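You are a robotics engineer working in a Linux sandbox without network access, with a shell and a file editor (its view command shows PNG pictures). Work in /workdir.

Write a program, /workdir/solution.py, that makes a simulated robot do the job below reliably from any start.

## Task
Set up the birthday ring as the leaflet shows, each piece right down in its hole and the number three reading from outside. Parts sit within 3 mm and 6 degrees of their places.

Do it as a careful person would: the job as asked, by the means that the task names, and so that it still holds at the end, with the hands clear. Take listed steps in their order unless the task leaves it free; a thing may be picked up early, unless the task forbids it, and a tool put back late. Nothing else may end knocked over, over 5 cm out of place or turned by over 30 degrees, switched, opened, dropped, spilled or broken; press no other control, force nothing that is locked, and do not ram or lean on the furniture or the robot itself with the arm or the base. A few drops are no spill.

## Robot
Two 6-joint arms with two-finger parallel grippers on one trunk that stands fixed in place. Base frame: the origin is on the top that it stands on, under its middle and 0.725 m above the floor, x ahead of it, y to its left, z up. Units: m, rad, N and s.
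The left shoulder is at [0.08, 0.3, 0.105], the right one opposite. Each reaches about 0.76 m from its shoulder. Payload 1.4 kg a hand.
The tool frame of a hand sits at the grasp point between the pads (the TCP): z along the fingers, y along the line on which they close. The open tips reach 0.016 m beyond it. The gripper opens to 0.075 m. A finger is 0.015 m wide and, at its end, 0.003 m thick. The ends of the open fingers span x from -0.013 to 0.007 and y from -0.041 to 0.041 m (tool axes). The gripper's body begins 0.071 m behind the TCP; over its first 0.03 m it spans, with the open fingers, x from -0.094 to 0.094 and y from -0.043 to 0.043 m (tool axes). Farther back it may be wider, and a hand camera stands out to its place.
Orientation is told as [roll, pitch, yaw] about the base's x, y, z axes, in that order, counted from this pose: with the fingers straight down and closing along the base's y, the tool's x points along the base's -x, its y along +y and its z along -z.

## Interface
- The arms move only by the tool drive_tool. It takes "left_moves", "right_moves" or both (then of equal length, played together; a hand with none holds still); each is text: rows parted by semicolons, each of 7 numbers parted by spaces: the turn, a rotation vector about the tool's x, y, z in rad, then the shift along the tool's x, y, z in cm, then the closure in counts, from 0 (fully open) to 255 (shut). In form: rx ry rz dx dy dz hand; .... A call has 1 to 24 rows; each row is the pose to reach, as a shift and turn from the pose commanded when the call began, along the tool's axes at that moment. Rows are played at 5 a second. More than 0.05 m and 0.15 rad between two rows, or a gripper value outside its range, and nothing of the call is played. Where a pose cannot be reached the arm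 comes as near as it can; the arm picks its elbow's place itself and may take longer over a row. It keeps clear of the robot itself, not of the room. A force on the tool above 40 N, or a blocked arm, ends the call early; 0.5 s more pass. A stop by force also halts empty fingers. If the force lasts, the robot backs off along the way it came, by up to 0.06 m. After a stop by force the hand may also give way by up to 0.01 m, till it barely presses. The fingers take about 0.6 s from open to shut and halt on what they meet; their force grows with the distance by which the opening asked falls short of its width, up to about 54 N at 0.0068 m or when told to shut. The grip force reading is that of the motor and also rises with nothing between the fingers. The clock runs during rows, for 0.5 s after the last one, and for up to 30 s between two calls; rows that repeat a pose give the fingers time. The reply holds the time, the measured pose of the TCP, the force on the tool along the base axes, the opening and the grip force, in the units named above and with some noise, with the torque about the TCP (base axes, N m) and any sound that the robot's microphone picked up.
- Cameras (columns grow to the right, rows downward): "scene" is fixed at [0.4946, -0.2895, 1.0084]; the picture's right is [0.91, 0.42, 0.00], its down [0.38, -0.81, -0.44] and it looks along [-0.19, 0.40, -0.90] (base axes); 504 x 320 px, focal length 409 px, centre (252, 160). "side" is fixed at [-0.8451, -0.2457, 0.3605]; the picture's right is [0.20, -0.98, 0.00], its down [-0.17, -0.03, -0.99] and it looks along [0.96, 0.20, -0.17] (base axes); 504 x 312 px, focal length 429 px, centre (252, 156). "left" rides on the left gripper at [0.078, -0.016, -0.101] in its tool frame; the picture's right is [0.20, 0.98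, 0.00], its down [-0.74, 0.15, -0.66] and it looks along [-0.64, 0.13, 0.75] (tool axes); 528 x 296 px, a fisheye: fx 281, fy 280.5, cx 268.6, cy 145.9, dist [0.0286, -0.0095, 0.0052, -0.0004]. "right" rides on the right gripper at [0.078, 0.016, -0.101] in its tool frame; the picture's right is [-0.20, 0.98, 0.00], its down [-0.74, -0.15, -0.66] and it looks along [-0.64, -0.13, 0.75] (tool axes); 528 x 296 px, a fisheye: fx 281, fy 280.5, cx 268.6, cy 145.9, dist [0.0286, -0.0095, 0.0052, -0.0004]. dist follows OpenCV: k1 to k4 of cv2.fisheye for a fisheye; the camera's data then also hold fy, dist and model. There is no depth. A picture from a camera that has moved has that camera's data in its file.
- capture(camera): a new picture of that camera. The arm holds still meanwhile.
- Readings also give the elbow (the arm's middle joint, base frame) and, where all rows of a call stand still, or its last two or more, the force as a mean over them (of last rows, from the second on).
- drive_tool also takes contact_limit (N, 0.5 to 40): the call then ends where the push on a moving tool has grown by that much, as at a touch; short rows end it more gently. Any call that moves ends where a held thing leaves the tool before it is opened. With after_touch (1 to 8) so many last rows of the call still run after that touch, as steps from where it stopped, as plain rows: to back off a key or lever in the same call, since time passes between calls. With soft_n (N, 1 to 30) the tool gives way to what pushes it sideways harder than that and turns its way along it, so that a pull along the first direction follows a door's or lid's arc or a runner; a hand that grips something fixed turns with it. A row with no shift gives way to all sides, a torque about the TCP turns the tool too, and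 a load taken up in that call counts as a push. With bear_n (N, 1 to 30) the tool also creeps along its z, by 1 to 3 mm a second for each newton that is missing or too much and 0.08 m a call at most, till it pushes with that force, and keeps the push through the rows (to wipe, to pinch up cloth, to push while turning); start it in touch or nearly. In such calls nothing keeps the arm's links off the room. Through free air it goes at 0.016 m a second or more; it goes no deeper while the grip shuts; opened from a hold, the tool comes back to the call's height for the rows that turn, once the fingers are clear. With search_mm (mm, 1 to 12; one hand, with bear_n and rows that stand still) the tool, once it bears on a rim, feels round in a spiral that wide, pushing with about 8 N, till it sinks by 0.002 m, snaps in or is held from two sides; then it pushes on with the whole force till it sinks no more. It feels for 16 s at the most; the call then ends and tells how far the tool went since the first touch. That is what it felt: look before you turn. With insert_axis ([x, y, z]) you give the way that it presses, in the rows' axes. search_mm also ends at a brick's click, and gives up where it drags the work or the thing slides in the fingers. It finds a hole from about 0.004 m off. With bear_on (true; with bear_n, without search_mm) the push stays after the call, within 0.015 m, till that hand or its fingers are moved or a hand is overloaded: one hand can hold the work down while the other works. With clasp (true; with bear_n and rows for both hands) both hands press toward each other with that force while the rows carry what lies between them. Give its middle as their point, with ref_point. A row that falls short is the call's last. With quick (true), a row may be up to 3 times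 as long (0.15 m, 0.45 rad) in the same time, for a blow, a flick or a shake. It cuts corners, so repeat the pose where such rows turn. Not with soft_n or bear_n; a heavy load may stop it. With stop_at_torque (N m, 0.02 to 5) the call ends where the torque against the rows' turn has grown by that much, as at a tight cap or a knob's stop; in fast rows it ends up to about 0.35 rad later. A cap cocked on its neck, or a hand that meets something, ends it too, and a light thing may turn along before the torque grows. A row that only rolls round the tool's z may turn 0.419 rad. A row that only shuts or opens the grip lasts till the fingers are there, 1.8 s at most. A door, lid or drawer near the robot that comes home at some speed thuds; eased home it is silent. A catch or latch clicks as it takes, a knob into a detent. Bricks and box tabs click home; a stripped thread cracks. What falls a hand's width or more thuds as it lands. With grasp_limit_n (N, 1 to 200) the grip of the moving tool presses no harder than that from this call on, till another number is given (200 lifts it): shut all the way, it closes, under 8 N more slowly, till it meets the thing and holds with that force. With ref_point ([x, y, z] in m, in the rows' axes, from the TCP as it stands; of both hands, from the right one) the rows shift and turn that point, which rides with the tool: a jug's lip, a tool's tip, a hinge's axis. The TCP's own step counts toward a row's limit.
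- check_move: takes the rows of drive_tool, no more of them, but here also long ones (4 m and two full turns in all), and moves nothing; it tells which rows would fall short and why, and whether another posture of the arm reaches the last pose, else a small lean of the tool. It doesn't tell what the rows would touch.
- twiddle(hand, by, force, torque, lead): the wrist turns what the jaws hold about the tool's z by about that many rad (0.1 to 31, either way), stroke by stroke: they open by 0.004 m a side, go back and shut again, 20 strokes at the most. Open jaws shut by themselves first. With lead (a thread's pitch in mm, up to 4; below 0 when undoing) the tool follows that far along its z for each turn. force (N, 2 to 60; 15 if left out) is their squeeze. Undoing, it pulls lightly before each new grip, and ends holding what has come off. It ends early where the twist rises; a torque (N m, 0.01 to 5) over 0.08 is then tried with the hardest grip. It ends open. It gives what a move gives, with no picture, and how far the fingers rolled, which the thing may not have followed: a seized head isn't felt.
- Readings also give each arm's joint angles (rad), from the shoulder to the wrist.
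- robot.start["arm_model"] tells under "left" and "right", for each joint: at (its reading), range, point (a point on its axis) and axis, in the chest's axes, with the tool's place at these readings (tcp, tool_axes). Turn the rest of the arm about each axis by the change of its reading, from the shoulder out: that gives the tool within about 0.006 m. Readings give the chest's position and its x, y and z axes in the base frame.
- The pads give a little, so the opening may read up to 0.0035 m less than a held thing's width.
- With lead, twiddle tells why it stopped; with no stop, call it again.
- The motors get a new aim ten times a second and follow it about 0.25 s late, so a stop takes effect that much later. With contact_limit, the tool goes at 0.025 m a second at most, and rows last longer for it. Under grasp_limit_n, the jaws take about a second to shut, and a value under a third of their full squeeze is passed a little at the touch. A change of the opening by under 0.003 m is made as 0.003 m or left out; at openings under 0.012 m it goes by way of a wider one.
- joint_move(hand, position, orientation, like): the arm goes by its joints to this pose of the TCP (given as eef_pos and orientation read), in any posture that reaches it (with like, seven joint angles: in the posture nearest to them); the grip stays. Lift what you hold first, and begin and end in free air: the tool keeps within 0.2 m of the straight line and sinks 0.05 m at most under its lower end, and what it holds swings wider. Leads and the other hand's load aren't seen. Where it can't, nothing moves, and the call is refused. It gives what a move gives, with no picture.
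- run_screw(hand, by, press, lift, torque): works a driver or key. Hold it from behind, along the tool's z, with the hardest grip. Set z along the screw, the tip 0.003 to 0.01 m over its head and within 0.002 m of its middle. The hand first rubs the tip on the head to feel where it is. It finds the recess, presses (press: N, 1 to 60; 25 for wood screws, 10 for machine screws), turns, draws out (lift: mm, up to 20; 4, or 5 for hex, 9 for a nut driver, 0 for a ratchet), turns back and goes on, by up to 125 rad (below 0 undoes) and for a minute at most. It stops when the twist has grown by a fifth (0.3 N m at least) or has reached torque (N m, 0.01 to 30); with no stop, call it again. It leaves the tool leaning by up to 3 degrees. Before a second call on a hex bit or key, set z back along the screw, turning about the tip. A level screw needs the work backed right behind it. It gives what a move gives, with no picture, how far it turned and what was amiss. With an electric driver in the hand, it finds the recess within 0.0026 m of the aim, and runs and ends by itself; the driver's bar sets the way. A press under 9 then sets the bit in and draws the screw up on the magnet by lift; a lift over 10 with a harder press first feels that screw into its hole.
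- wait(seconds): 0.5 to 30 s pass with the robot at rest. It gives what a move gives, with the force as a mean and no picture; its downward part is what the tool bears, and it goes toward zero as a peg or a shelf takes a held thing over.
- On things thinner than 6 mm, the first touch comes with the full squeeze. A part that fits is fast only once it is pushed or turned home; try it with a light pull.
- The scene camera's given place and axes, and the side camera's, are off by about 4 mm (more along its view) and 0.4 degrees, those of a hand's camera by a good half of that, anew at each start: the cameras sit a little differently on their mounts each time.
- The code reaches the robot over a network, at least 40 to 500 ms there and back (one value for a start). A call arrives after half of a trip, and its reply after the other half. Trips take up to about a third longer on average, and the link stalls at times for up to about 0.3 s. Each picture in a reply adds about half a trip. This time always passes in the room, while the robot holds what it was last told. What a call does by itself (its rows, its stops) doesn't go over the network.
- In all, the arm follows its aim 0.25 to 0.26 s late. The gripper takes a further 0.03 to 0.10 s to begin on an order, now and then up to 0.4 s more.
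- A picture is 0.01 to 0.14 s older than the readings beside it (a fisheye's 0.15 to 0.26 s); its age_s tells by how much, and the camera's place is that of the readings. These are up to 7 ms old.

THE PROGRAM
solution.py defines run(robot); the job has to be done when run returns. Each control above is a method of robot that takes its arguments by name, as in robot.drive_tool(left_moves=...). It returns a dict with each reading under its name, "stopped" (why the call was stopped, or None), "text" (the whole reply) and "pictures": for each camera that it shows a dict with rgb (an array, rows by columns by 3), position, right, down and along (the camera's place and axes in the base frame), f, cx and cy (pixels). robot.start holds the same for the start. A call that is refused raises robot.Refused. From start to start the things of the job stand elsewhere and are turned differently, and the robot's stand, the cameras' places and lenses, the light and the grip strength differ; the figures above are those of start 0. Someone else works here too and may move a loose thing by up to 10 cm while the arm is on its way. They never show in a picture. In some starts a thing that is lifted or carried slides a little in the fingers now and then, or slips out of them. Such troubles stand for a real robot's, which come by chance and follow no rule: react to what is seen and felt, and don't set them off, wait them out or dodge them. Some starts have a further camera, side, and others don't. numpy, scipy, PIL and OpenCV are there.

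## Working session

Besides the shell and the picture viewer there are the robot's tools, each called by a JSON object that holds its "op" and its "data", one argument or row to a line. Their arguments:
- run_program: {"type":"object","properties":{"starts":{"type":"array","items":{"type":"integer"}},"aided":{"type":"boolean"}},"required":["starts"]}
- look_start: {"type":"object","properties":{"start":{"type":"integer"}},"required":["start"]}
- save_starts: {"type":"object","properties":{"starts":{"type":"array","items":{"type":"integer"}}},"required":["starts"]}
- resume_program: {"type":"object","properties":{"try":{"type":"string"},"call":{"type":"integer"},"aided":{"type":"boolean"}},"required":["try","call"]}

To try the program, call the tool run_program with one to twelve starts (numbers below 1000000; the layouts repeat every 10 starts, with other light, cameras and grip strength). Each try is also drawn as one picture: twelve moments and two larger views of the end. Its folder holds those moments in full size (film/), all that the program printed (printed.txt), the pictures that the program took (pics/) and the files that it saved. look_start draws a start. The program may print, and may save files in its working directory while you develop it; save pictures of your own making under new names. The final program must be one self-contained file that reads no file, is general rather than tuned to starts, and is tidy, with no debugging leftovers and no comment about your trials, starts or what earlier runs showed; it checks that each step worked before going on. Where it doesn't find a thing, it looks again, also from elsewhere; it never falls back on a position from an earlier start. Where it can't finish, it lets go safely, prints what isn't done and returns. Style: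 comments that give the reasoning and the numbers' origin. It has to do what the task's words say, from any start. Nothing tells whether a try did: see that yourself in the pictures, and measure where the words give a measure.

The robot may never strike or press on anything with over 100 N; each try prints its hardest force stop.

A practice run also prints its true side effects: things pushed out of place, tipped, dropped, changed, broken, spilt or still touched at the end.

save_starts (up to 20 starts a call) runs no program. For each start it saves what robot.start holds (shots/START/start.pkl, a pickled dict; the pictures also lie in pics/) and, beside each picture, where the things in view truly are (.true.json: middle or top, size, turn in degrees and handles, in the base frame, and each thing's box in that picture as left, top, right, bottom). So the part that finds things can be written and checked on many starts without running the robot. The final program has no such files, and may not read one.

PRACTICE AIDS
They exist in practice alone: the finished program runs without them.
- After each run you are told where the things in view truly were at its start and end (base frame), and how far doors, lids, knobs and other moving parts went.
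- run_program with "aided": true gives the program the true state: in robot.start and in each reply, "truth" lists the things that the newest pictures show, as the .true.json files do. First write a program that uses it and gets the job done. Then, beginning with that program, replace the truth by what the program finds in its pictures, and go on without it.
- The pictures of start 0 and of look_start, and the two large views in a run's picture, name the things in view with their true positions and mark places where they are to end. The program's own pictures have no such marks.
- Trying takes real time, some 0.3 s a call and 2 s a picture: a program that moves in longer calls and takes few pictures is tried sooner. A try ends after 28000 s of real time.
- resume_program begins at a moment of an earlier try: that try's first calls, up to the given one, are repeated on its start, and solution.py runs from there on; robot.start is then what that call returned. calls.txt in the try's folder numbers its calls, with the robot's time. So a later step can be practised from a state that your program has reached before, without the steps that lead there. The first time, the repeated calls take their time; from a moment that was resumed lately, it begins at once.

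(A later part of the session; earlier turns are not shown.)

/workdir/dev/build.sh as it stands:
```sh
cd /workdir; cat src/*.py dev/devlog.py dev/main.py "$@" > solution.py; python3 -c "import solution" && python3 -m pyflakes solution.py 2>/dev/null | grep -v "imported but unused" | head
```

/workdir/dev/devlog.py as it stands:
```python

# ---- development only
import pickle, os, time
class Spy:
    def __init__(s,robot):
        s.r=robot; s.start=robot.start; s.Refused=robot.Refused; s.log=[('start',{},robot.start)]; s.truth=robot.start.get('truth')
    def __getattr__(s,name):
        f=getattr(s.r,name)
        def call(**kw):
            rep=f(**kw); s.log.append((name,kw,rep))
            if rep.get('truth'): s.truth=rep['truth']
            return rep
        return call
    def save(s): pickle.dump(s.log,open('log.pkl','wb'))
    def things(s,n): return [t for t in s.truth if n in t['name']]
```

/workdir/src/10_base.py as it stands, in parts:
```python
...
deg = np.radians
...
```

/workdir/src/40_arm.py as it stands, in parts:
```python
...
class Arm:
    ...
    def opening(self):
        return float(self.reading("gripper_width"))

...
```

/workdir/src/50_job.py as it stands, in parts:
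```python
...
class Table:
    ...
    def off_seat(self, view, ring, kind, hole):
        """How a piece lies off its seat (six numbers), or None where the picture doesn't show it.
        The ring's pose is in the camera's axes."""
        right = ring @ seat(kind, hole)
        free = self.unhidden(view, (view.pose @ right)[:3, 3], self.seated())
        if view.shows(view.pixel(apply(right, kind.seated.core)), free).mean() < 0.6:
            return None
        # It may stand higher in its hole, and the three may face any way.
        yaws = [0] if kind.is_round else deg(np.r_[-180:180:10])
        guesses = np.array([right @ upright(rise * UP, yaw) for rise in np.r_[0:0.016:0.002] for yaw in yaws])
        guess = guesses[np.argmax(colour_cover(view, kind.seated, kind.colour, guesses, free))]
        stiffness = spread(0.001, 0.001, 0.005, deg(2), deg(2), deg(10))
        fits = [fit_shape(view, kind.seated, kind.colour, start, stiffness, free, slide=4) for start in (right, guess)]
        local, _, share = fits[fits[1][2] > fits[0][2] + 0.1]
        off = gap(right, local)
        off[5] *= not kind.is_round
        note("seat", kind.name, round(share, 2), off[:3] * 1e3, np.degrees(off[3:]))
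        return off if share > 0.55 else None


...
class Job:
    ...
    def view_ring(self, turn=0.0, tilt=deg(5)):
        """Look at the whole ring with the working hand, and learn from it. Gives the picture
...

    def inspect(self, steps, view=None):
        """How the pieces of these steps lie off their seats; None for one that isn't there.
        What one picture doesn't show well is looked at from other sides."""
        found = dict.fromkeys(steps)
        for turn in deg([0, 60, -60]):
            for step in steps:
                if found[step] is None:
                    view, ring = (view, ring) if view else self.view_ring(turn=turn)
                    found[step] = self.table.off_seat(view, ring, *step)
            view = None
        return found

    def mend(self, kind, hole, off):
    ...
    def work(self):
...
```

```bash
cd /workdir && python3 - <<'E'
import re
p='src/50_job.py'; s=open(p).read()
s=s.replace("fits[fits[1][2] > fits[0][2] + 0.1]","fits[int(fits[1][2] > fits[0][2] + 0.1)]")
s=s.replace('''    def inspect(self, steps, view=None):
        """How the pieces of these steps lie off their seats; None for one that isn't there.
        What one picture doesn't show well is looked at from other sides."""
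        found = dict.fromkeys(steps)
        for turn in deg([0, 60, -60]):
            for step in steps:
                if found[step] is None:
                    view, ring = (view, ring) if view else self.view_ring(turn=turn)
                    found[step] = self.table.off_seat(view, ring, *step)
            view = None
        return found
''','''    def inspect(self, steps):
        """How the pieces of these steps lie off their seats; None for one that isn't there.
        What one picture doesn't show well is looked at from other sides."""
        found = dict.fromkeys(steps)
        for turn in deg([0, 60, -60]):
            unseen = [step for step in steps if found[step] is None]
            if unseen:
                view, ring = self.view_ring(turn=turn)
                found.update({step: self.table.off_seat(view, ring, *step) for step in unseen})
        return found
''')
open(p,'w').write(s)
E
cat > dev/main.py <<'E'

NOW=[None]; TXT=[]
def _time():
    for _,_,r in NOW[0].log[::-1]:
        if 'time' in r: return r['time']
    return 0
def note(*things):
    TXT.append(' '.join(['%5.0f'%(_time() if NOW[0] else 0)]+[str(round(float(t),4) if isinstance(t,(float,np.floating)) else t) for t in things]))
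_print=print
def print(*a):
    note('PRINT',*a); _print('%5.0f'%_time(),*a)
class DevJob(Job):
    notes=[]
    def look(self):
        v=Job.look(self); import inspect; T=self.table
        self.notes.append(dict(tag=inspect.stack()[1].function,call=len(self.robot.log)-1,pose=v.pose,mount=self.arm.mount,opening=self.arm.opening(),held=self.held,kind=self.kind and self.kind.name,ring=T.ring,leaflet=T.leaflet,done=[(k.name,h) for k,h in T.done],loose=[(k.name,p) for k,p in T.loose],side=self.arm.side))
        note('pic',len(self.notes)-1,self.notes[-1]['tag'],'call',len(self.robot.log)-1)
        return v
def run(robot):
    np.set_printoptions(precision=1,suppress=True,linewidth=190)
    S=NOW[0]=Spy(robot); J=JOB(S)
    try: J.work()
    except Trouble as t: print('TROUBLE',t)
    finally:
        S.save(); pickle.dump(J.notes,open('notes.pkl','wb')); open('notes.txt','w').write('\n'.join(TXT)+'\n')
JOB=DevJob
E
sh dev/build.sh; df -h /workdir | tail -1; du -sh runs
```

```text
/dev/vda        252G  2.5G   79G   4% /
699M	runs
```

{"op": "run_program", "data": {
  "starts": [1,4,0,2]
}}

```text
start 1: the program ran to its end; ended at 488 s after 351 calls; force stops 0; side effects: none; picture: runs/013_start1/film.png
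truly, at the start (base frame, m): birthday ring middle [0.308, 0.127, 0.01], turned -140.0 degrees; candle holder middle [0.515, 0.388, 0.02], turned -45.0 degrees; red birthday candle middle [0.496, 0.255, 0.051], turned -45.0 degrees; candle holder middle [0.477, 0.35, 0.02], turned -45.0 degrees; yellow birthday candle middle [0.572, 0.332, 0.051], turned -45.0 degrees; candle holder middle [0.439, 0.312, 0.02], turned -45.0 degrees; blue birthday candle middle [0.534, 0.293, 0.051], turned -45.0 degrees; wooden number three middle [0.137, -0.047, 0.043], turned -135.0 degrees; wooden fir tree middle [0.176, -0.008, 0.04], turned -135.0 degrees; wooden toadstool middle [0.1, -0.084, 0.037], turned -135.0 degrees; candle tray middle [0.506, 0.322, 0.009], turned -135.0 degrees; birthday ring leaflet middle [0.487, -0.151, 0.133], turned -133.0 degrees; figure tray middle [0.138, -0.046, 0.009], turned -135.0 degrees
truly, at the end (base frame, m): birthday ring middle [0.307, 0.126, 0.01], turned -141.0 degrees; candle holder middle [0.337, 0.205, 0.02], turned -75.0 degrees; red birthday candle middle [0.224, 0.113, 0.056], turned -132.0 degrees; candle holder middle [0.361, 0.06, 0.02], turned -92.0 degrees; yellow birthday candle middle [0.361, 0.06, 0.056], turned -92.0 degrees; candle holder middle [0.224, 0.112, 0.02], turned -102.0 degrees; blue birthday candle middle [0.337, 0.205, 0.056], turned -66.0 degrees; wooden number three middle [0.252, 0.191, 0.043], turned -143.0 degrees; wooden fir tree middle [0.277, 0.047, 0.04], turned -65.0 degrees; wooden toadstool middle [0.391, 0.14, 0.037], turned -77.0 degrees; birthday ring leaflet middle [0.487, -0.151, 0.133], turned -133.0 degrees; candle tray middle [0.511, 0.323, 0.009], turned -134.0 degrees

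start 4: the program crashed; ended at 397 s after 249 calls; force stops 0; side effects: party three is still touched; picture: runs/013_start4/film.png
truly, at the start (base frame, m): birthday ring middle [0.276, -0.212, 0.01], turned -90.0 degrees; candle holder middle [0.23, 0.15, 0.02], turned 1.0 degrees; red birthday candle middle [0.313, 0.044, 0.051], turned 1.0 degrees; candle holder middle [0.232, 0.096, 0.02], turned 1.0 degrees; yellow birthday candle middle [0.31, 0.152, 0.051], turned 1.0 degrees; candle holder middle [0.233, 0.042, 0.02], turned 1.0 degrees; blue birthday candle middle [0.311, 0.098, 0.051], turned 1.0 degrees; wooden number three middle [0.289, -0.443, 0.043], turned -87.0 degrees; wooden fir tree middle [0.286, -0.387, 0.04], turned -87.0 degrees; wooden toadstool middle [0.292, -0.495, 0.037], turned -87.0 degrees; figure tray middle [0.289, -0.441, 0.009], turned -87.0 degrees; birthday ring leaflet middle [0.607, -0.171, 0.133], turned -91.0 degrees; candle tray middle [0.272, 0.097, 0.009], turned -89.0 degrees
truly, at the end (base frame, m): birthday ring middle [0.276, -0.212, 0.01], turned -90.0 degrees; candle holder middle [0.191, -0.212, 0.02], turned -67.0 degrees; red birthday candle middle [0.313, 0.044, 0.051], turned 1.0 degrees; candle holder middle [0.318, -0.138, 0.02], turned -37.0 degrees; yellow birthday candle middle [0.31, 0.152, 0.051], turned 1.0 degrees; candle holder middle [0.234, -0.285, 0.019], turned -79.0 degrees; blue birthday candle middle [0.312, 0.098, 0.051], turned 1.0 degrees; wooden number three middle [0.248, -0.292, 0.071], turned -26.0 degrees; wooden fir tree middle [0.361, -0.212, 0.04], turned -1.0 degrees; wooden toadstool middle [0.233, -0.138, 0.037], turned -5.0 degrees; figure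 tray middle [0.291, -0.442, 0.009], turned -87.0 degrees; candle tray middle [0.272, 0.097, 0.009], turned -89.0 degrees; birthday ring leaflet middle [0.607, -0.171, 0.133], turned -91.0 degrees
Traceback (most recent call last):
  File "solution.py", line 1611, in run
    try: J.work()
         ~~~~~~^^
  File "solution.py", line 1565, in work
    self.place(kind, hole)
    ~~~~~~~~~~^^^^^^^^^^^^
  File "solution.py", line 1543, in place
    self.insert(hole)
    ~~~~~~~~~~~^^^^^^
  File "solution.py", line 1485, in insert
    if self.work_in(aim) and self.push_home():
       ~~~~~~~~~~~~^^^^^
  File "solution.py", line 1464, in work_in
    self.arm.trace([self.over(start + share * (pressed - start), LEAN) for share in (0.3, 0.6, 1, 1)])
    ~~~~~~~~~~~~~~^^^^^^^^^^^^^^^^^^^^^^^^^^^^^^^^^^^^^^^^^^^^^^^^^^^^^^^^^^^^^^^^^^^^^^^^^^^^^^^^^^^^
  File "solution.py", line 858, in trace
    return self.play([shifted(self.as_read(pose) @ self.lead[1], self.lead[0]) for pose in poses], **options)
           ~~~~~~~~~^^^^^^^^^^^^^^^^^^^^^^^^^^^^^^^^^^^^^^^^^^^^^^^^^^^^^^^^^^^^^^^^^^^^^^^^^^^^^^^^^^^^^^^^^
  File "solution.py", line 831, in play
    self.reply = self.robot.drive_tool(**{self.side + "_moves": rows}, **options)
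                 ~~~~~~~~~~~~~~~~~~~~~^^^^^^^^^^^^^^^^^^^^^^^^^^^^^^^^^^^^^^^^^^^
  File "solution.py", line 1584, in call
    rep=f(**kw); s.log.append((name,kw,rep))
Refused: row 1 steps farther than a row can; nothing moved

start 0: the program ran to its end; ended at 572 s after 403 calls; force stops 0; side effects: none; picture: runs/013_start0/film.png
truly, at the start (base frame, m): birthday ring middle [0.311, 0.101, 0.01], turned -128.0 degrees; candle holder middle [0.48, 0.353, 0.02], turned -45.0 degrees; red birthday candle middle [0.46, 0.22, 0.051], turned -45.0 degrees; candle holder middle [0.442, 0.315, 0.02], turned -45.0 degrees; yellow birthday candle middle [0.537, 0.296, 0.051], turned -45.0 degrees; candle holder middle [0.404, 0.276, 0.02], turned -45.0 degrees; blue birthday candle middle [0.499, 0.258, 0.051], turned -45.0 degrees; wooden number three middle [0.103, -0.084, 0.043], turned -136.0 degrees; wooden fir tree middle [0.143, -0.044, 0.04], turned -136.0 degrees; wooden toadstool middle [0.066, -0.12, 0.037], turned -136.0 degrees; candle tray middle [0.47, 0.286, 0.009], turned -135.0 degrees; birthday ring leaflet middle [0.505, -0.162, 0.133], turned -133.0 degrees; figure tray middle [0.104, -0.082, 0.009], turned -136.0 degrees
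truly, at the end (base frame, m): birthday ring middle [0.312, 0.101, 0.01], turned -128.0 degrees; candle holder middle [0.324, 0.185, 0.02], turned -62.0 degrees; red birthday candle middle [0.232, 0.07, 0.056], turned -127.0 degrees; candle holder middle [0.379, 0.048, 0.02], turned -89.0 degrees; yellow birthday candle middle [0.379, 0.049, 0.056], turned -89.0 degrees; candle holder middle [0.233, 0.07, 0.02], turned -66.0 degrees; blue birthday candle middle [0.324, 0.185, 0.056], turned -62.0 degrees; wooden number three middle [0.244, 0.152, 0.043], turned -129.0 degrees; wooden fir tree middle [0.299, 0.017, 0.04], turned -70.0 degrees; wooden toadstool middle [0.391, 0.132, 0.037], turned -64.0 degrees; birthday ring leaflet middle [0.505, -0.162, 0.133], turned -133.0 degrees; candle tray middle [0.473, 0.288, 0.009], turned -135.0 degrees; figure tray middle [0.104, -0.084, 0.009], turned -136.0 degrees
   33 the candle holder is no longer where it was

start 2: the program ran to its end; ended at 525 s after 372 calls; force stops 0; side effects: none; picture: runs/013_start2/film.png
truly, at the start (base frame, m): birthday ring middle [0.257, 0.083, 0.01], turned -135.0 degrees; candle holder middle [0.461, 0.359, 0.02], turned -31.0 degrees; red birthday candle middle [0.474, 0.225, 0.051], turned -31.0 degrees; candle holder middle [0.433, 0.313, 0.02], turned -31.0 degrees; yellow birthday candle middle [0.529, 0.318, 0.051], turned -31.0 degrees; candle holder middle [0.405, 0.266, 0.02], turned -31.0 degrees; blue birthday candle middle [0.502, 0.272, 0.051], turned -31.0 degrees; wooden number three middle [0.108, -0.087, 0.043], turned -134.0 degrees; wooden fir tree middle [0.147, -0.047, 0.04], turned -134.0 degrees; wooden toadstool middle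 [0.071, -0.125, 0.037], turned -134.0 degrees; candle tray middle [0.467, 0.292, 0.009], turned -121.0 degrees; figure tray middle [0.109, -0.086, 0.009], turned -134.0 degrees; birthday ring leaflet middle [0.57, -0.084, 0.133], turned -130.0 degrees
truly, at the end (base frame, m): birthday ring middle [0.258, 0.083, 0.01], turned -135.0 degrees; candle holder middle [0.281, 0.164, 0.02], turned -55.0 degrees; red birthday candle middle [0.176, 0.062, 0.056], turned -141.0 degrees; candle holder middle [0.318, 0.022, 0.02], turned -98.0 degrees; yellow birthday candle middle [0.318, 0.022, 0.056], turned -98.0 degrees; candle holder middle [0.176, 0.061, 0.02], turned -111.0 degrees; blue birthday candle middle [0.281, 0.165, 0.056], turned -56.0 degrees; wooden number three middle [0.197, 0.142, 0.043], turned -137.0 degrees; wooden fir tree middle [0.235, 0.001, 0.04], turned -79.0 degrees; wooden toadstool middle [0.34, 0.104, 0.037], turned -71.0 degrees; figure tray middle [0.108, -0.087, 0.009], turned -134.0 degrees; candle tray middle [0.471, 0.295, 0.009], turned -120.0 degrees; birthday ring leaflet middle [0.57, -0.084, 0.133], turned -130.0 degrees
   86 the candle holder is no longer where it was
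```

View /workdir/runs/013_start1/film.png

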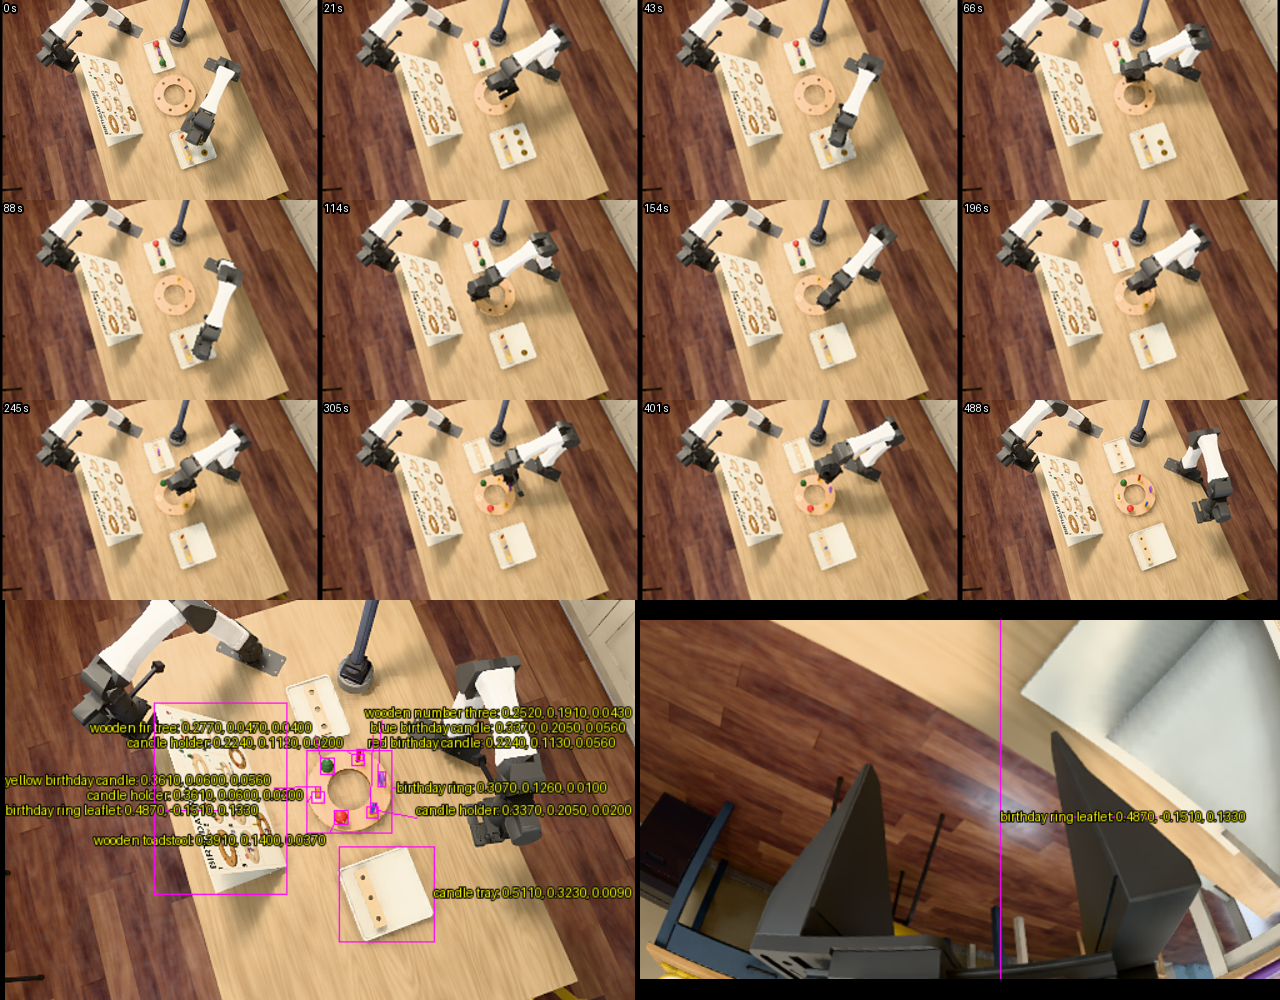

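```bash
cd /workdir && grep -v " pic " runs/013_start1/notes.txt | cut -c1-150 | head -230
```

```text
    4 ring 0.88 [ 13.4 -14.1   3.5] [-1.4 -0.1  2.5]
    9 ring 0.88 [-3.4 -0.9 -0.9] [ 0.8  0.4 -0. ]
   17 ring 0.88 [-0.7 -0.4 -0.1] [-0.1  0.1  0.1]
   21 ring 0.9 [ 0.1  0.5 -0.7] [-0.   0.   0.1]
   30 plan 0.0 [10. 15.]
   32 pick candle holder 0.8592 [437.9 315.8   4.4] [  8.3  -0.7 -42.3] [0.1 0.3 0.6]
   36 pick candle holder 0.9167 [437.7 313.8   4. ] [ -7.5   1.1 -22.2] [ 0.  -0.   0.2]
   39 pick candle holder 0.8232 [437.  315.    3.9] [-1.5 -0.2  0.4] [-0.  -0.2  0.1]
   48 ring 0.85 [ 0.1  0.1 -0.5] [ 0.1  0.  -0. ]
   48 held 0.85 [ 0.5 -0.1  0.5] [-0.8  0.1 -0.3] 15.2
   48 place plan 0.0 [ -0.  179.8]
   54 held 0.84 [-0.4 -0.1  0.4] [ 0.  -0.1  0.1] 15.2
   54 mouth 0.9 1.0 [0.1 0.8 0.9] foot [ 2.8 -0.4 17.9]
   56 mouth 0.87 1.0 [-0.1  0.1 -0.2] foot [ 1.  -0.5  5.5]
   58 steer 3 [ 0.2 -0.3  0.6]
   60  pressed [ 0.5 -0.  -3.3]
   63  twisted [ 0.1  0.7 -4.8] [-3.9  3.7  3.9]
   66  twisted [ -0.6  -0.6 -10.9] [ 2.5 -3.2  0.7]
   68  twisted [ -0.7  -0.1 -15.4] [ 0.3 -0.3 19.1]
   73 seat candle holder 0.7 [-0.5 -0.2  0.9] [ 0.4  0.3 -0. ]
   77 plan 0.0 [ 0. 15.]
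   80 pick candle holder 0.8069 [476.4 352.2   5.3] [  7.7  -0.1 -39. ] [0.3 0.7 0.5]
   84 pick candle holder 0.8922 [475.4 353.7   4.6] [ -7.   -0.4 -22. ] [-0.1  0.  -0.2]
   86 pick candle holder 0.8177 [475.6 353.7   4.6] [0.  1.2 0.4] [-0.2  0.  -0.4]
   96 ring 0.85 [-0.1 -1.3 -1.5] [-0.2 -0.3 -0.2]
   96 held 0.83 [-0.4 -0.2  0.2] [-0.8  0.2  0.1] 14.8
   96 place plan 0.0 [ 0.  -0.3]
  101 held 0.83 [-0.4 -0.   0.6] [ 0.3 -0.1  0.1] 14.8
  101 mouth 0.8 1.0 [ 0.8 -0.6  1.1] foot [-3.4 -0.2 19.7]
  104 mouth 0.79 1.0 [-0.1 -0.4  0.1] foot [2.3 0.4 6.2]
  109 steer 7 [-0.1 -0.5 -0.5]
  111  pressed [ 2.1  0.5 -0.9]
  114  twisted [ 2.1 -0.8 -3.5] [-0.5 -0.1 -0.6]
  116  twisted [ 1.  -1.2 -7.9] [-4.9  4.6 -0.9]
  119  twisted [  0.5   0.5 -14.4] [ 2.7 -2.5  9. ]
  124 seat candle holder 0.79 [0.1 0.2 0.4] [-0.4 -0.2  0. ]
  128 plan 0.0 [ 0. 15.]
  130 pick candle holder 0.8639 [513.8 390.6   5.4] [  5.   -0.2 -41.4] [ 0.3 -0.   0.5]
  134 pick candle holder 0.9697 [513.2 392.2   6. ] [ -2.4  -0.8 -20.7] [ 0.1  1.  -0.2]
  137 pick candle holder 0.9116 [513.7 391.8   6.7] [-0.2  1.  -0.6] [-0.1 -0.  -0.3]
  146 ring 0.84 [ 1.5 -2.2 -0.8] [-0.1 -0.3 -0.2]
  146 held 0.83 [-0.1 -0.3  1.1] [-1.2  0.2  0.1] 15.2
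  146 place plan 0.0 [ 0.  -0.2]
  151 held 0.89 [0.1 0.  0.2] [ 0.1 -0.5  0. ] 15.2
  151 mouth 0.86 1.0 [ 0.6  0.2 -0. ] foot [-2.8 -1.1 20.6]
  154 mouth 0.83 1.0 [0.  0.3 0.1] foot [1.7 1.3 4.6]
  156 steer 3 [-0.5  0.2 -0.7]
  158  pressed [ 1.7  0.1 -2.4]
  161  twisted [ 1.2  0.1 -3.4] [ 4.2 -2.9  1.3]
  164  twisted [ 1.  -0.3 -8.7] [-5.1  1.6 -3.1]
  166  twisted [  0.2  -1.1 -14.9] [ 0.3 -0.5  9.4]
  172 seat candle holder 0.81 [ 0.5 -0.4  0.5] [-0.   0.1 -0. ]
  176 plan 1.0 [-50.  15.]
  179 pick fir tree 0.8951 [172.7 -10.2   8.5] [  4.3  -2.3 -48.9] [-0.1  0.4 -0.4]
  183 pick fir tree 0.8902 [172.   -9.3   8.1] [ -6.6   0.8 -21.7] [-0.   0.1 -0.1]
  186 pick fir tree 0.8466 [172.  -10.1   8. ] [ 0.2 -0.4 -1.6] [-0.1 -0.1 -0.1]
  196 ring 0.82 [ 0.2  1.3 -0.1] [-0.   0.3 -0.5]
  196 held 0.97 [-0.1 -0.5  1.3] [-0.3 -1.8  0.1] 27.4
  196 place plan 0.0 [   0. -180.]
  201 held 0.97 [-0.1  0.   0.2] [ 0.  -0.2  0.3] 27.4
  201 mouth 0.95 1.0 [0.  0.6 2.6] foot [ 2.8  0.1 15.9]
  204 mouth 0.94 1.0 [-0.4  0.5 -0.3] foot [ 2.  -0.3  4.4]
  207 steer 4 [-0.4 -0.2  0.6]
  208  pressed [ 0.8  0.7 -2.7]
  211  twisted [ 0.8  0.6 -3.1] [0.5 0.4 6.3]
  214  twisted [  0.1   1.2 -11.9] [ 4.8 -3.5  0.3]
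  217  twisted [  0.5  -0.2 -14.8] [ 0.3 -0.2 19.2]
  222 seat fir tree 0.95 [-0.1  0.3  0.6] [-0.1 -0.5 -0. ]
  226 plan 0.0 [ 0. 15.]
  229 pick toadstool 0.9504 [ 94.  -88.   10.2] [  5.2   2.4 -44.2] [0.4 0.2 0.5]
  232 pick toadstool 0.9149 [ 95.  -87.5  10.4] [ -6.6  -0.7 -22.3] [-0.1  0.1 -0. ]
  235 pick toadstool 0.9686 [ 95.3 -86.7  10.6] [-0.4  0.1  0.2] [-0.1 -0.1 -0.2]
  245 ring 0.84 [ 0.3 -0.9 -2.2] [-0.  -0.3 -0.1]
  245 held 0.79 [2.2 0.3 0.7] [ 0.6 -1.8 -0.1] 34.4
  245 place plan 0.0 [ 0.  -0.3]
  250 held 0.81 [-0.1  0.3  0.1] [ 0.4  0.1 -0. ] 34.4
  250 mouth 0.76 1.0 [ 0.9 -0.3  0.1] foot [-2.7 -0.2 19.1]
  253 mouth 0.76 1.0 [ 0.7 -1.3  0.4] foot [0.8 1.2 3.5]
  255 steer 2 [-0.1  0.1  0.1]
  256  pressed [ 0.6  1.  -4.1]
  259  twisted [ 1.1  1.3 -4.1] [ 3.9 -3.6  3.1]
  262  twisted [ 0.5  1.7 -9.6] [-6.1  2.3 -1. ]
  264  twisted [ -0.3   0.3 -15.2] [ 1.4  0.1 14.6]
  269 seat toadstool 0.96 [0.8 0.6 0.4] [ 1.2 -0.2 -0. ]
  273 plan 6.1 [-55.9  15. ]
  277 pick number three 0.957 [132.4 -51.7   9. ] [  4.2  -0.3 -51.2] [-0.4  0.7 -1.9]
  281 pick number three 0.9304 [133.9 -50.4   9. ] [ -7.2   0.8 -21. ] [0.2 0.1 0.5]
  283 pick number three 0.9173 [134.5 -49.9   9.8] [-1.6  0.5  0.1] [-0.1 -0.2 -0.2]
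  295 ring 0.79 [ 2.8 -2.  -0.1] [ 0.2 -0.1 -0.2]
  295 held 0.84 [ 2.7 -0.4 -0.7] [-0.  -3.   1.5] 9.6
  295 place plan 4.976 [-111.8 -178.8]
  303 held 0.97 [ 0.3  0.  -0.2] [ 0.1 -1.   0.4] 9.6
  303 mouth 0.89 1.0 [-0.1 -0.5  0.4] foot [ 1.2  2.4 18.5]
  306 mouth 0.88 1.0 [-1.3 -0.8 -0.1] foot [2.3 0.3 3.8]
  308 steer 2 [-0.5  0.1  0.3]
  309  pressed [ 1.1  0.1 -2.3]
  312  twisted [-0.5  0.8 -4.4] [ 1.7 -1.5 -0.4]
  315  twisted [-0.7  1.2 -8.8] [-4.7  1.1 -0.1]
  318  twisted [ -0.8   1.8 -15.5] [ 1.3 -0.6 13.4]
  323 seat number three 0.93 [-0.5 -0.  -0.7] [ 0.2  0.4 -2.9]
  331 plan 0.7 [40. 15.]
  335 pick red candle 0.9573 [492.4 257.2   5.2] [ -6.4  -0.6 -72.5] [ 0.8 -0.7  0.1]
  339 pick red candle 0.9281 [492.9 258.3   5.6] [ -3.9  -0.4 -20.2] [-0.3  0.3 -0.1]
  342 pick red candle 0.9731 [493.2 257.7   5.4] [0.2 0.9 1.1] [ 0.3 -0.3  0. ]
  351 ring 0.89 [ 1.1 -1.9 -0.5] [-0.  -0.3 -0. ]
  351 held 0.97 [ 0.7 -0.3  0.5] [-0.7  0.1  0. ] 10.7
  351 place plan 0.0 [0.  0.1]
  356 held 0.96 [ 0.4  0.  -0.5] [-0.1  0.7  0. ] 10.7
  356 mouth 0.82 0.76 [ 0.9 -1.6  1.5] foot [-0.6  1.9 15.8]
  359 mouth 0.85 0.77 [ 0.2  0.8 -0.2] foot [ 1.6 -0.3  4.4]
  361 steer 3 [-0.4 -0.2 -0.3]
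  362  pressed [ 2.  -0.3 -1.5]
  366  twisted [-0.5 -0.3 -3.5] [ 2.  -1.8  1.2]
  368  twisted [ 2.3 -0.  -8.3] [-3.   3.7 -2.1]
  371  twisted [  1.2  -0.7 -20.3] [0.1 0.3 2.9]
  376 seat red candle 0.68 [-0.2  0.5 -3.5] [-0.4  0.4  0. ]
  380 plan 0.6 [10. 20.]
  383 pick yellow candle 0.9924 [570.9 334.2   7.8] [ -6.1   0.3 -72.6] [ 1.  -4.1  0.5]
  387 pick yellow candle 0.9719 [569.7 335.9   7.7] [ -6.7  -1.6 -18.8] [-0.1  0.8 -0.1]
  390 pick yellow candle 0.9683 [570.3 334.5   7.5] [1.5 2.  0.2] [ 0.1 -0.  -0.2]
  391 steer 1 [-0.4  0.7 -0.4]
  391 pick yellow candle 0.9796 [569.7 333.7   6.9] [-1.1  1.4 -0.8] [ 0.  -0.3 -0.2]
  401 ring 0.66 [-2.9 -1.5 -2.4] [-1.6 -1.6 -1. ]
  401 held 0.96 [ 1.3 -0.2  1.3] [-0.8  0.4 -0. ] 11.5
  401 place plan 0.0 [  0.  179.7]
  406 held 0.98 [0.7 0.1 0.2] [ 0.1 -0.3  0. ] 11.1
  406 mouth 0.85 0.83 [ 1.   6.  -0.2] foot [ 2.1 -6.3 17.7]
  409 mouth 0.86 0.84 [0.5 2.3 1.4] foot [ 0.8 -2.1  4.5]
  410 steer 2 [ 0.  -0.4  0.2]
  412  pressed [ 2.1 -1.4 -1.2]
  415  twisted [-2.5  0.4 -2.3] [-4.9  5.1 -2. ]
  418  twisted [ 0.9  0.3 -8.3] [ 5.  -3.6  0.5]
  420  twisted [  0.2   1.1 -21. ] [ 0.  -0.3  1.2]
  426 seat yellow candle 0.69 [-1.2 -0.2  3.5] [-0.9  0.2 -0. ]
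  428 ring 0.88 [ 1.8 -7.2  0.5] [ 0.3 -0.4 -1. ]
  428 seat yellow candle 0.86 [ 0.2  0.1 -6.1] [-0.6  0.2 -0. ]
  431 plan 0.0 [ 0. 15.]
  434 pick blue candle 0.976 [538.5 293.7   3.8] [ -1.6   1.9 -72.8] [ 0.3 -4.4  0.4]
  437 pick blue candle 0.994 [537.2 295.    4.6] [ -6.4  -1.2 -19.2] [ 0.   0.3 -0.4]
  440 pick blue candle 1.0 [536.4 294.7   5.3] [0.3 0.4 1.4] [-0.1 -0.  -0.3]
  450 ring 0.85 [-0.2 -0.4  0.3] [ 0.3 -0.5 -0. ]
  450 held 1.0 [-0.5 -0.1  0.5] [-0.4  0.7  0.1] 10.7
  450 place plan 0.0 [ 0.  -0.3]
  456 held 0.95 [0.  0.1 0.1] [ 0.2 -0.5  0.2] 10.7
  456 mouth 0.74 0.7 [ 1.9 -1.3 -0.3] foot [-2.2  0.5 18.8]
  458 mouth 0.77 0.78 [ 0.1 -2.2 -0. ] foot [0.7 2.9 4.4]
  461 steer 3 [-0.  -0.3 -0.5]
  462  pressed [ 1.1  0.3 -3.4]
  465  twisted [-0.9 -0.2 -3.5] [ 4.8 -1.6  1.5]
  468  twisted [ 2.  -0.  -8.8] [-5.8  0.7 -2.4]
  471  twisted [  0.6   0.2 -21.2] [ 0.4 -0.4  2.2]
  476 seat blue candle 0.76 [ 0.   0.  -1.2] [-0.   0.3 -0. ]
  479 ring 0.85 [ 3.  -1.9 -0.6] [-0.6 -0.1  0. ]
  479 seat fir tree 0.98 [-0.4  0.7  0.5] [ 0.3  0.3 -0. ]
  479 seat toadstool 0.96 [ 0.3 -0.3 -0.5] [-0.1 -0.   0. ]
  479 seat number three 0.96 [ 0.5 -0.1 -1.6] [-0.6 -0.9 -2. ]
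  479 seat red candle 0.97 [ 0.2  0.1 -6.5] [0.1 0.  0. ]
  479 seat yellow candle 0.73 [-0.4  0.  -3.8] [0.3 1.  0. ]
  483 ring 0.9 [0.2 1.  0.4] [0.1 0.1 1. ]
  483 seat blue candle 0.96 [-0.6  0.5 -5.2] [-1.   0.4 -0. ]
  483 final [np.True_, np.True_, np.True_, np.True_, np.True_, np.True_]
```

```bash
cd /workdir && tail -42 runs/013_start4/notes.txt | cut -c1-150; grep -E "plan|PRINT" runs/013_start4/notes.txt;  for s in 0 2; do echo $s; grep -E "plan|PRINT|steer (1[0-9]|[6-9])|ring 0.[5-7]|three|final" runs/013_start$s/notes.txt | cut -c1-130; done
```

```text
  284 pick toadstool 0.9664 [ 295.1 -501.5    6.1] [  5.7  -2.  -43.8] [0.3 0.3 0.4]
  289 pic 41 take_hold call 174
  289 pick toadstool 0.9786 [ 295.2 -499.7    6. ] [ -6.4  -0.9 -20.5] [-0.1  0.  -0.1]
  292 pic 42 take_hold call 177
  292 pick toadstool 0.9745 [ 295.1 -499.8    5.9] [-0.6  0.4 -0.6] [-0.2 -0.2 -0.2]
  304 pic 43 view_ring call 183
  304 ring 0.85 [ 0.1 -0.1  0.2] [-0.  -0.   0.1]
  304 held 0.97 [2.3 0.2 0.1] [ 0.3 -2.1 -0.3] 34.4
  304 place plan 0.0 [-0.  -0.6]
  312 pic 44 hover call 187
  312 held 0.96 [ 0.2  0.1 -0.1] [ 0.1 -0.1 -0.2] 34.4
  312 mouth 0.9 1.0 [2.5 3.1 1.1] foot [-3.2 -4.4 15.8]
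  315 pic 45 hover call 190
  315 mouth 0.88 1.0 [-0.3  0.4  0.3] foot [2.  0.1 5.7]
  317 steer 2 [ 0.2 -0.3  0.8]
  319  pressed [ 1.1 -0.5 -3.2]
  322  twisted [ 1.1 -0.3 -4.2] [2.5 2.3 1.4]
  325  twisted [ 0.5 -0.7 -9.7] [-0.9 -0.3 -0.4]
  328  twisted [ -0.1  -0.  -15.6] [-1.3 -1.9 15.1]
  335 pic 46 place call 201
  335 seat toadstool 0.96 [ 1.  -0.2  0.4] [-0.3 -1.4 -0. ]
  340 pic 47 find call 203
  340 plan 1.7 [-54.8  15. ]
  345 pic 48 take_hold call 205
  345 pick number three 0.9425 [ 293.7 -447.5    6.2] [  1.5   0.3 -49.3] [-0.   0.5 -0.3]
  350 pic 49 take_hold call 209
  350 pick number three 0.9474 [ 293.3 -448.4    5.3] [ -5.5   0.7 -22.7] [-0.3 -0.  -0.5]
  353 pic 50 take_hold call 212
  353 pick number three 0.9389 [ 293.1 -447.9    6.5] [ 0.1 -0.4  2. ] [-0.2 -0.  -0.7]
  360 steer 6 [-0.1  0.9 -0. ]
  360 pic 51 take_hold call 219
  360 pick number three 0.8692 [ 293.4 -446.5    6.4] [-1.1  0.2  0.2] [-0.6 -0.3 -0.6]
  371 pic 52 view_ring call 225
  371 ring 0.94 [ 3.2  2.7 -0. ] [ 0.3 -0.6  2. ]
  371 held 0.93 [ 3.7  0.2 -1.5] [-0.1 -4.2 -1.1] 9.8
  371 place plan 0.3649 [-30.4  -1.8]
  377 pic 53 hover call 229
  377 held 0.92 [ 0.9 -0.1 -0.7] [ 0.1 -1.4  0.7] 9.8
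  377 mouth 0.79 1.0 [ 1.6 -1.9  0.7] foot [-1.8  1.6 16.2]
  380 pic 54 hover call 232
  380 mouth 0.83 1.0 [-0.7 -0.3 -2.7] foot [12.   1.2 12.4]
  397 steer 15 [27.   0.8  6. ]
   34 plan 0.2 [ 0. 15.]
   58 place plan 0.1611 [-20.  179.9]
   93 plan 0.0 [ 0. 15.]
  123 place plan 0.0 [0.  0.2]
  158 plan 0.4 [ 0. 15.]
  181 place plan 0.3589 [ -30.  -179.8]
  216 plan 1.0 [-50.  15.]
  238 place plan 0.0 [ 0.  -0.5]
  280 plan 0.0 [ 0. 15.]
  304 place plan 0.0 [-0.  -0.6]
  340 plan 1.7 [-54.8  15. ]
  371 place plan 0.3649 [-30.4  -1.8]
0
   30 plan 0.0 [10. 15.]
   33 PRINT the candle holder is no longer where it was
   36 plan 0.8 [-20.  15.]
   55 place plan 0.0 [-0.   0.1]
   86 plan 0.0 [ 0. 15.]
  108 place plan 0.0 [0.  0.2]
  137 plan 0.0 [ 0. 15.]
  157 place plan 0.0 [0.  0.2]
  170 steer 6 [ 0.4  0.3 -0.2]
  190 plan 0.7 [-40.  15.]
  212 place plan 0.0 [ 0.  -0.2]
  242 plan 0.0 [-10.  15.]
  265 place plan 0.0 [ 0.  -0.4]
  296 plan 4.6 [-53.9  15. ]
  300 pick number three 0.9556 [117.6 -87.   13.1] [  2.9   0.4 -48.4] [-0.3  0.8 -1.2]
  304 pick number three 0.9358 [117.  -87.6  11.7] [ -5.3   0.8 -23.4] [-0.   0.2  0.3]
  308 pick number three 0.8797 [117.4 -87.1  11.8] [-0.1  0.3  0. ] [0.1 0.1 0.3]
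  320 place plan 3.4669 [ -92.9 -179.5]
  349 seat number three 1.0 [-0.5 -0.   0.1] [-0.1  0.4 -3.1]
  354 seat number three 0.95 [-0.6 -0.3  0.7] [-0.4 -0.7 -3.7]
  359 pick number three 0.9186 [255.3 152.9   8.2] [  0.4   1.4 -49.7] [0.1 0.3 0.8]
  363 pick number three 0.91 [255.6 151.9   7.5] [ -6.4   1.4 -21.6] [-0.2 -0.1  0. ]
  366 pick number three 0.918 [255.  151.4   7.3] [-0.8 -0.5 -0.5] [ 0.1 -0.2  0.6]
  377 seat number three 0.98 [0.1 0.1 2.3] [-0.2 -0.  -2. ]
  382 seat number three 0.94 [0.6 0.  0.5] [-0.2 -0.5 -1. ]
  385 plan 0.9 [40. 15.]
  408 place plan 0.0 [  -0.  -179.8]
  460 plan 0.6 [10. 20.]
  480 place plan 0.0 [ 0.  -0.2]
  494 steer 6 [ 0.3 -0.  -1. ]
  513 plan 0.0 [ 0. 15.]
  537 place plan 0.0 [0.  0.2]
  568 seat number three 0.94 [ 0.6 -0.4  0.4] [-0.4 -0.6 -1.5]
  568 final [np.True_, np.True_, np.True_, np.True_, np.True_, np.True_]
2
   30 plan 0.2 [20. 15.]
   50 place plan 0.0 [ 0.  -0.5]
   82 plan 0.2 [20. 15.]
   86 PRINT the candle holder is no longer where it was
   88 plan 0.2 [20. 15.]
  108 place plan 0.0 [ 0. -0.]
  137 plan 0.2 [-20.  15.]
  156 place plan 0.0 [0. 0.]
  186 plan 0.6 [-40.  15.]
  206 place plan 0.0 [  0.  179.5]
  237 plan 0.0 [-10.  15.]
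  260 place plan 0.0 [ 0.  -0.8]
  289 plan 4.1 [-52.2  15. ]
  293 pick number three 0.9438 [113.6 -92.5  12.1] [  6.2  -0.8 -49.3] [-0.4  0.5 -1.1]
  296 pick number three 0.9439 [113.1 -91.3  13.3] [ -6.2   1.3 -20.3] [-0.2  0.1 -0.1]
  299 pick number three 0.947 [114.  -91.3  13.5] [-0.1 -1.8  2.7] [ 0.5 -0.1  0.3]
  302 pick number three 0.9 [115.5 -90.8  14. ] [-2.2 -0.2  1.9] [ 0.1 -0.3  0.3]
  305 pick number three 0.9403 [115.9 -90.7  14.4] [-1.   0.6  1.4] [-0.  -0.3  0.2]
  315 place plan 3.0694 [-88.1   0.1]
  344 seat number three 0.88 [-0.6  0.  -0.5] [ 0.2  0.7 -2.1]
  352 plan 1.4 [60. 15.]
  380 place plan 0.0 [0.  0.8]
  413 plan 0.2 [20. 15.]
  433 place plan 0.0 [ 0.  -0.2]
  447 steer 6 [ 0.1 -0.5  0.2]
  466 plan 0.0 [ 0. 15.]
  485 place plan 0.0 [ 0.  -0.3]
  520 seat number three 0.93 [ 0.4 -0.3  1.5] [-0.2  0.7 -1.2]
  520 final [np.True_, np.True_, np.True_, np.True_, np.True_, np.True_]
```

View /workdir/runs/013_start4/film.png

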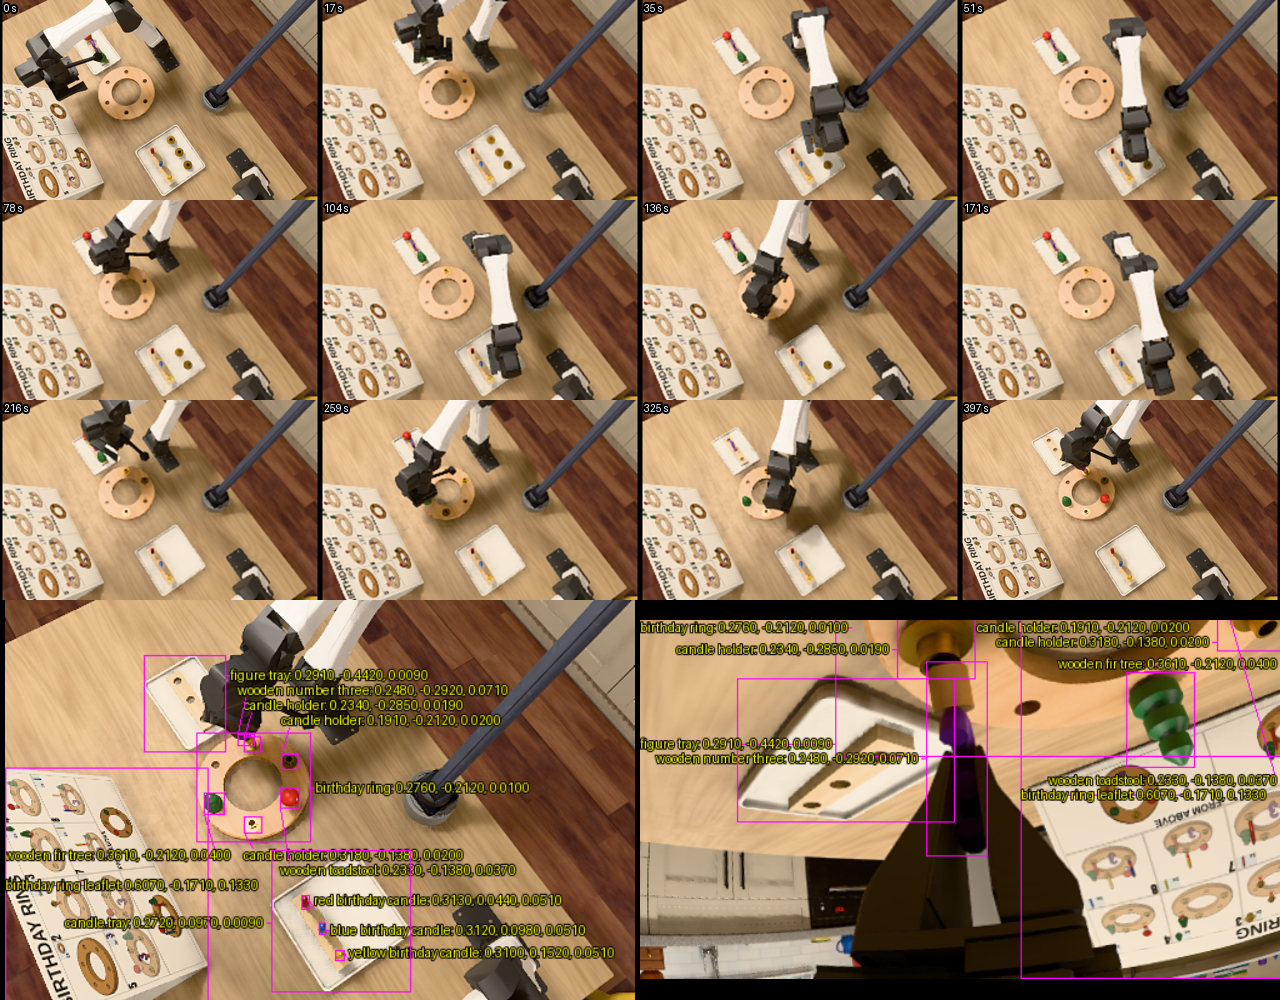

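```bash
cd /workdir && head -85 runs/013_start4/notes.txt | cut -c1-150
```

```text
    5 pic 0 view_ring call 3
    5 ring 0.95 [-4.5  7.4  0.8] [ 0.9  0.8 -0.6]
   11 pic 1 view_ring call 5
   11 ring 0.94 [ 0.2  1.  -0.1] [0.2 0.3 0.2]
   18 pic 2 view_ring call 7
   18 ring 0.97 [-0.1  0.2 -0.1] [-0.  -0.  -0.1]
   24 pic 3 view_ring call 9
   24 ring 0.98 [-0.   0.3  0.4] [ 0.1 -0.   0.2]
   28 pic 4 find call 12
   34 pic 5 find call 15
   34 plan 0.2 [ 0. 15.]
   38 pic 6 take_hold call 17
   38 pick candle holder 0.8156 [238.9  45.5   8.6] [  6.3   2.  -42.8] [-0.4  0.5 -0.4]
   42 pic 7 take_hold call 21
   42 pick candle holder 0.8545 [238.6  45.5   8.1] [ -5.1  -0.5 -20.7] [ 0.  -0.1 -0.1]
   46 pic 8 take_hold call 24
   46 pick candle holder 0.7528 [238.4  45.3   8.6] [ 0.4 -0.1  1.5] [ 0.1  0.2 -0. ]
   58 pic 9 view_ring call 30
   58 ring 0.94 [ 0.4  0.6 -0.2] [-0.  -0.1  0.2]
   58 held 0.82 [ 0.6 -0.4 -0.4] [-0.9 -1.6 -0.1] 15.1
   58 place plan 0.1611 [-20.  179.9]
   64 pic 10 hover call 34
   64 held 0.79 [ 0.1 -0.2 -0.2] [-0.5  0.4 -0.1] 15.1
   64 mouth 0.97 1.0 [-0.1  0.  -0.6] foot [ 2.1  1.4 19.8]
   67 pic 11 hover call 37
   67 mouth 0.97 1.0 [-0.3  0.3 -0.1] foot [0.5 0.3 5.7]
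   70 steer 2 [ 0.1 -0.   0.8]
   71  pressed [ 1.7 -0.  -1.5]
   74  twisted [-0.   0.1 -4.7] [-4.4 -0.2  1.9]
   78  twisted [-1.  -0.7 -9.9] [ 3.2 -0.8  0.9]
   80  twisted [ -0.    0.2 -16. ] [-1.1  0.5 20.2]
   88 pic 12 place call 48
   88 seat candle holder 0.82 [0.  0.1 0.5] [-0.1 -0.3  0. ]
   93 pic 13 find call 50
   93 plan 0.0 [ 0. 15.]
   96 pic 14 take_hold call 52
   96 pick candle holder 0.8966 [236.  100.3  10.8] [  6.1  -0.2 -39.4] [-0.1  0.8 -0.3]
  100 pic 15 take_hold call 56
  100 pick candle holder 0.8902 [236.  100.2   9.5] [ -6.4   0.3 -23.7] [-0.   0.1 -0.2]
  104 pic 16 take_hold call 59
  104 pick candle holder 0.8827 [236.9  99.7  10. ] [1.6 1.  2.7] [0.2 0.1 0.4]
  112 steer 7 [-0.4  0.6  0.9]
  112 pic 17 take_hold call 67
  112 pick candle holder 0.7989 [237.1  99.6  10.7] [-0.1  0.7  1.5] [ 0.1 -0.3  0.4]
  123 pic 18 view_ring call 73
  123 ring 0.91 [-0.1 -1.2  1.2] [-0.1 -0.  60.1]
  123 held 0.82 [-0.  -0.3 -0.1] [-0.4  0.2 -0.2] 15.1
  123 place plan 0.0 [0.  0.2]
  131 pic 19 hover call 77
  131 held 0.89 [ 0.  -0.1  0.1] [-0.3 -0.2 -0.1] 15.1
  131 mouth 0.92 1.0 [1.5 1.8 0.8] foot [-2.3 -3.1 17.2]
  134 pic 20 hover call 80
  134 mouth 0.95 1.0 [ 0.  -0.2  0.1] foot [1.6 0.6 3.7]
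  136 steer 2 [-0.1 -0.1 -0.4]
  138  pressed [ 1.3 -0.  -2.1]
  141  twisted [ 1.5 -0.1 -3.9] [4.2 2.9 2. ]
  145  twisted [ 1.  -0.2 -8.7] [-3.9 -3.2 -0.7]
  147  twisted [  0.4   0.4 -15.3] [-0.3  0.9 10.2]
  154 pic 21 place call 91
  154 seat candle holder 0.88 [ 0.3 -0.4  0.3] [-0.1  0.1  0. ]
  158 pic 22 find call 93
  158 plan 0.4 [ 0. 15.]
  161 pic 23 take_hold call 95
  161 pick candle holder 0.8904 [235.9 154.   10.7] [  1.9  -0.4 -42.3] [-0.2 -0.6 -0.4]
  166 pic 24 take_hold call 99
  166 pick candle holder 0.9006 [236.4 153.9  10.8] [ -4.1   0.4 -21.4] [-0.   0.6  0.3]
  169 pic 25 take_hold call 102
  169 pick candle holder 0.809 [237.  153.8  11.2] [ 0.2  0.7 -1. ] [-0.   0.2  0.3]
  181 pic 26 view_ring call 108
  181 ring 0.9 [2.5 1.1 0.3] [ 0.2 -0.6  0.2]
  181 held 0.81 [-0.6 -0.4  0.9] [-0.8 -1.  -0.1] 15.1
  181 place plan 0.3589 [ -30.  -179.8]
  187 pic 27 hover call 112
  187 held 0.89 [ 0.1 -0.  -0.1] [-0.1  0.2 -0.1] 15.1
  187 mouth 0.89 1.0 [ 0.7 -0.7  0.2] foot [ 2.   0.8 18.5]
  191 pic 28 hover call 115
  191 mouth 0.88 1.0 [-0.  -0.4 -0.2] foot [1.2 0.4 4.7]
  194 steer 3 [ 0.4 -0.2 -0.4]
  196  pressed [ 2.5  0.6 -1.2]
  199  twisted [-0.8  1.1 -4.4] [-0.4  1.6  2.5]
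  202  twisted [-1.1  0.1 -8.6] [3.8 0.1 1.2]
  205  twisted [ -0.8   0.9 -15.8] [ 0.3  1.1 18.4]
  212 pic 29 place call 127
  212 seat candle holder 0.86 [-0.1  0.   0.4] [-0.   0.2 -0. ]
  216 pic 30 find call 129
```

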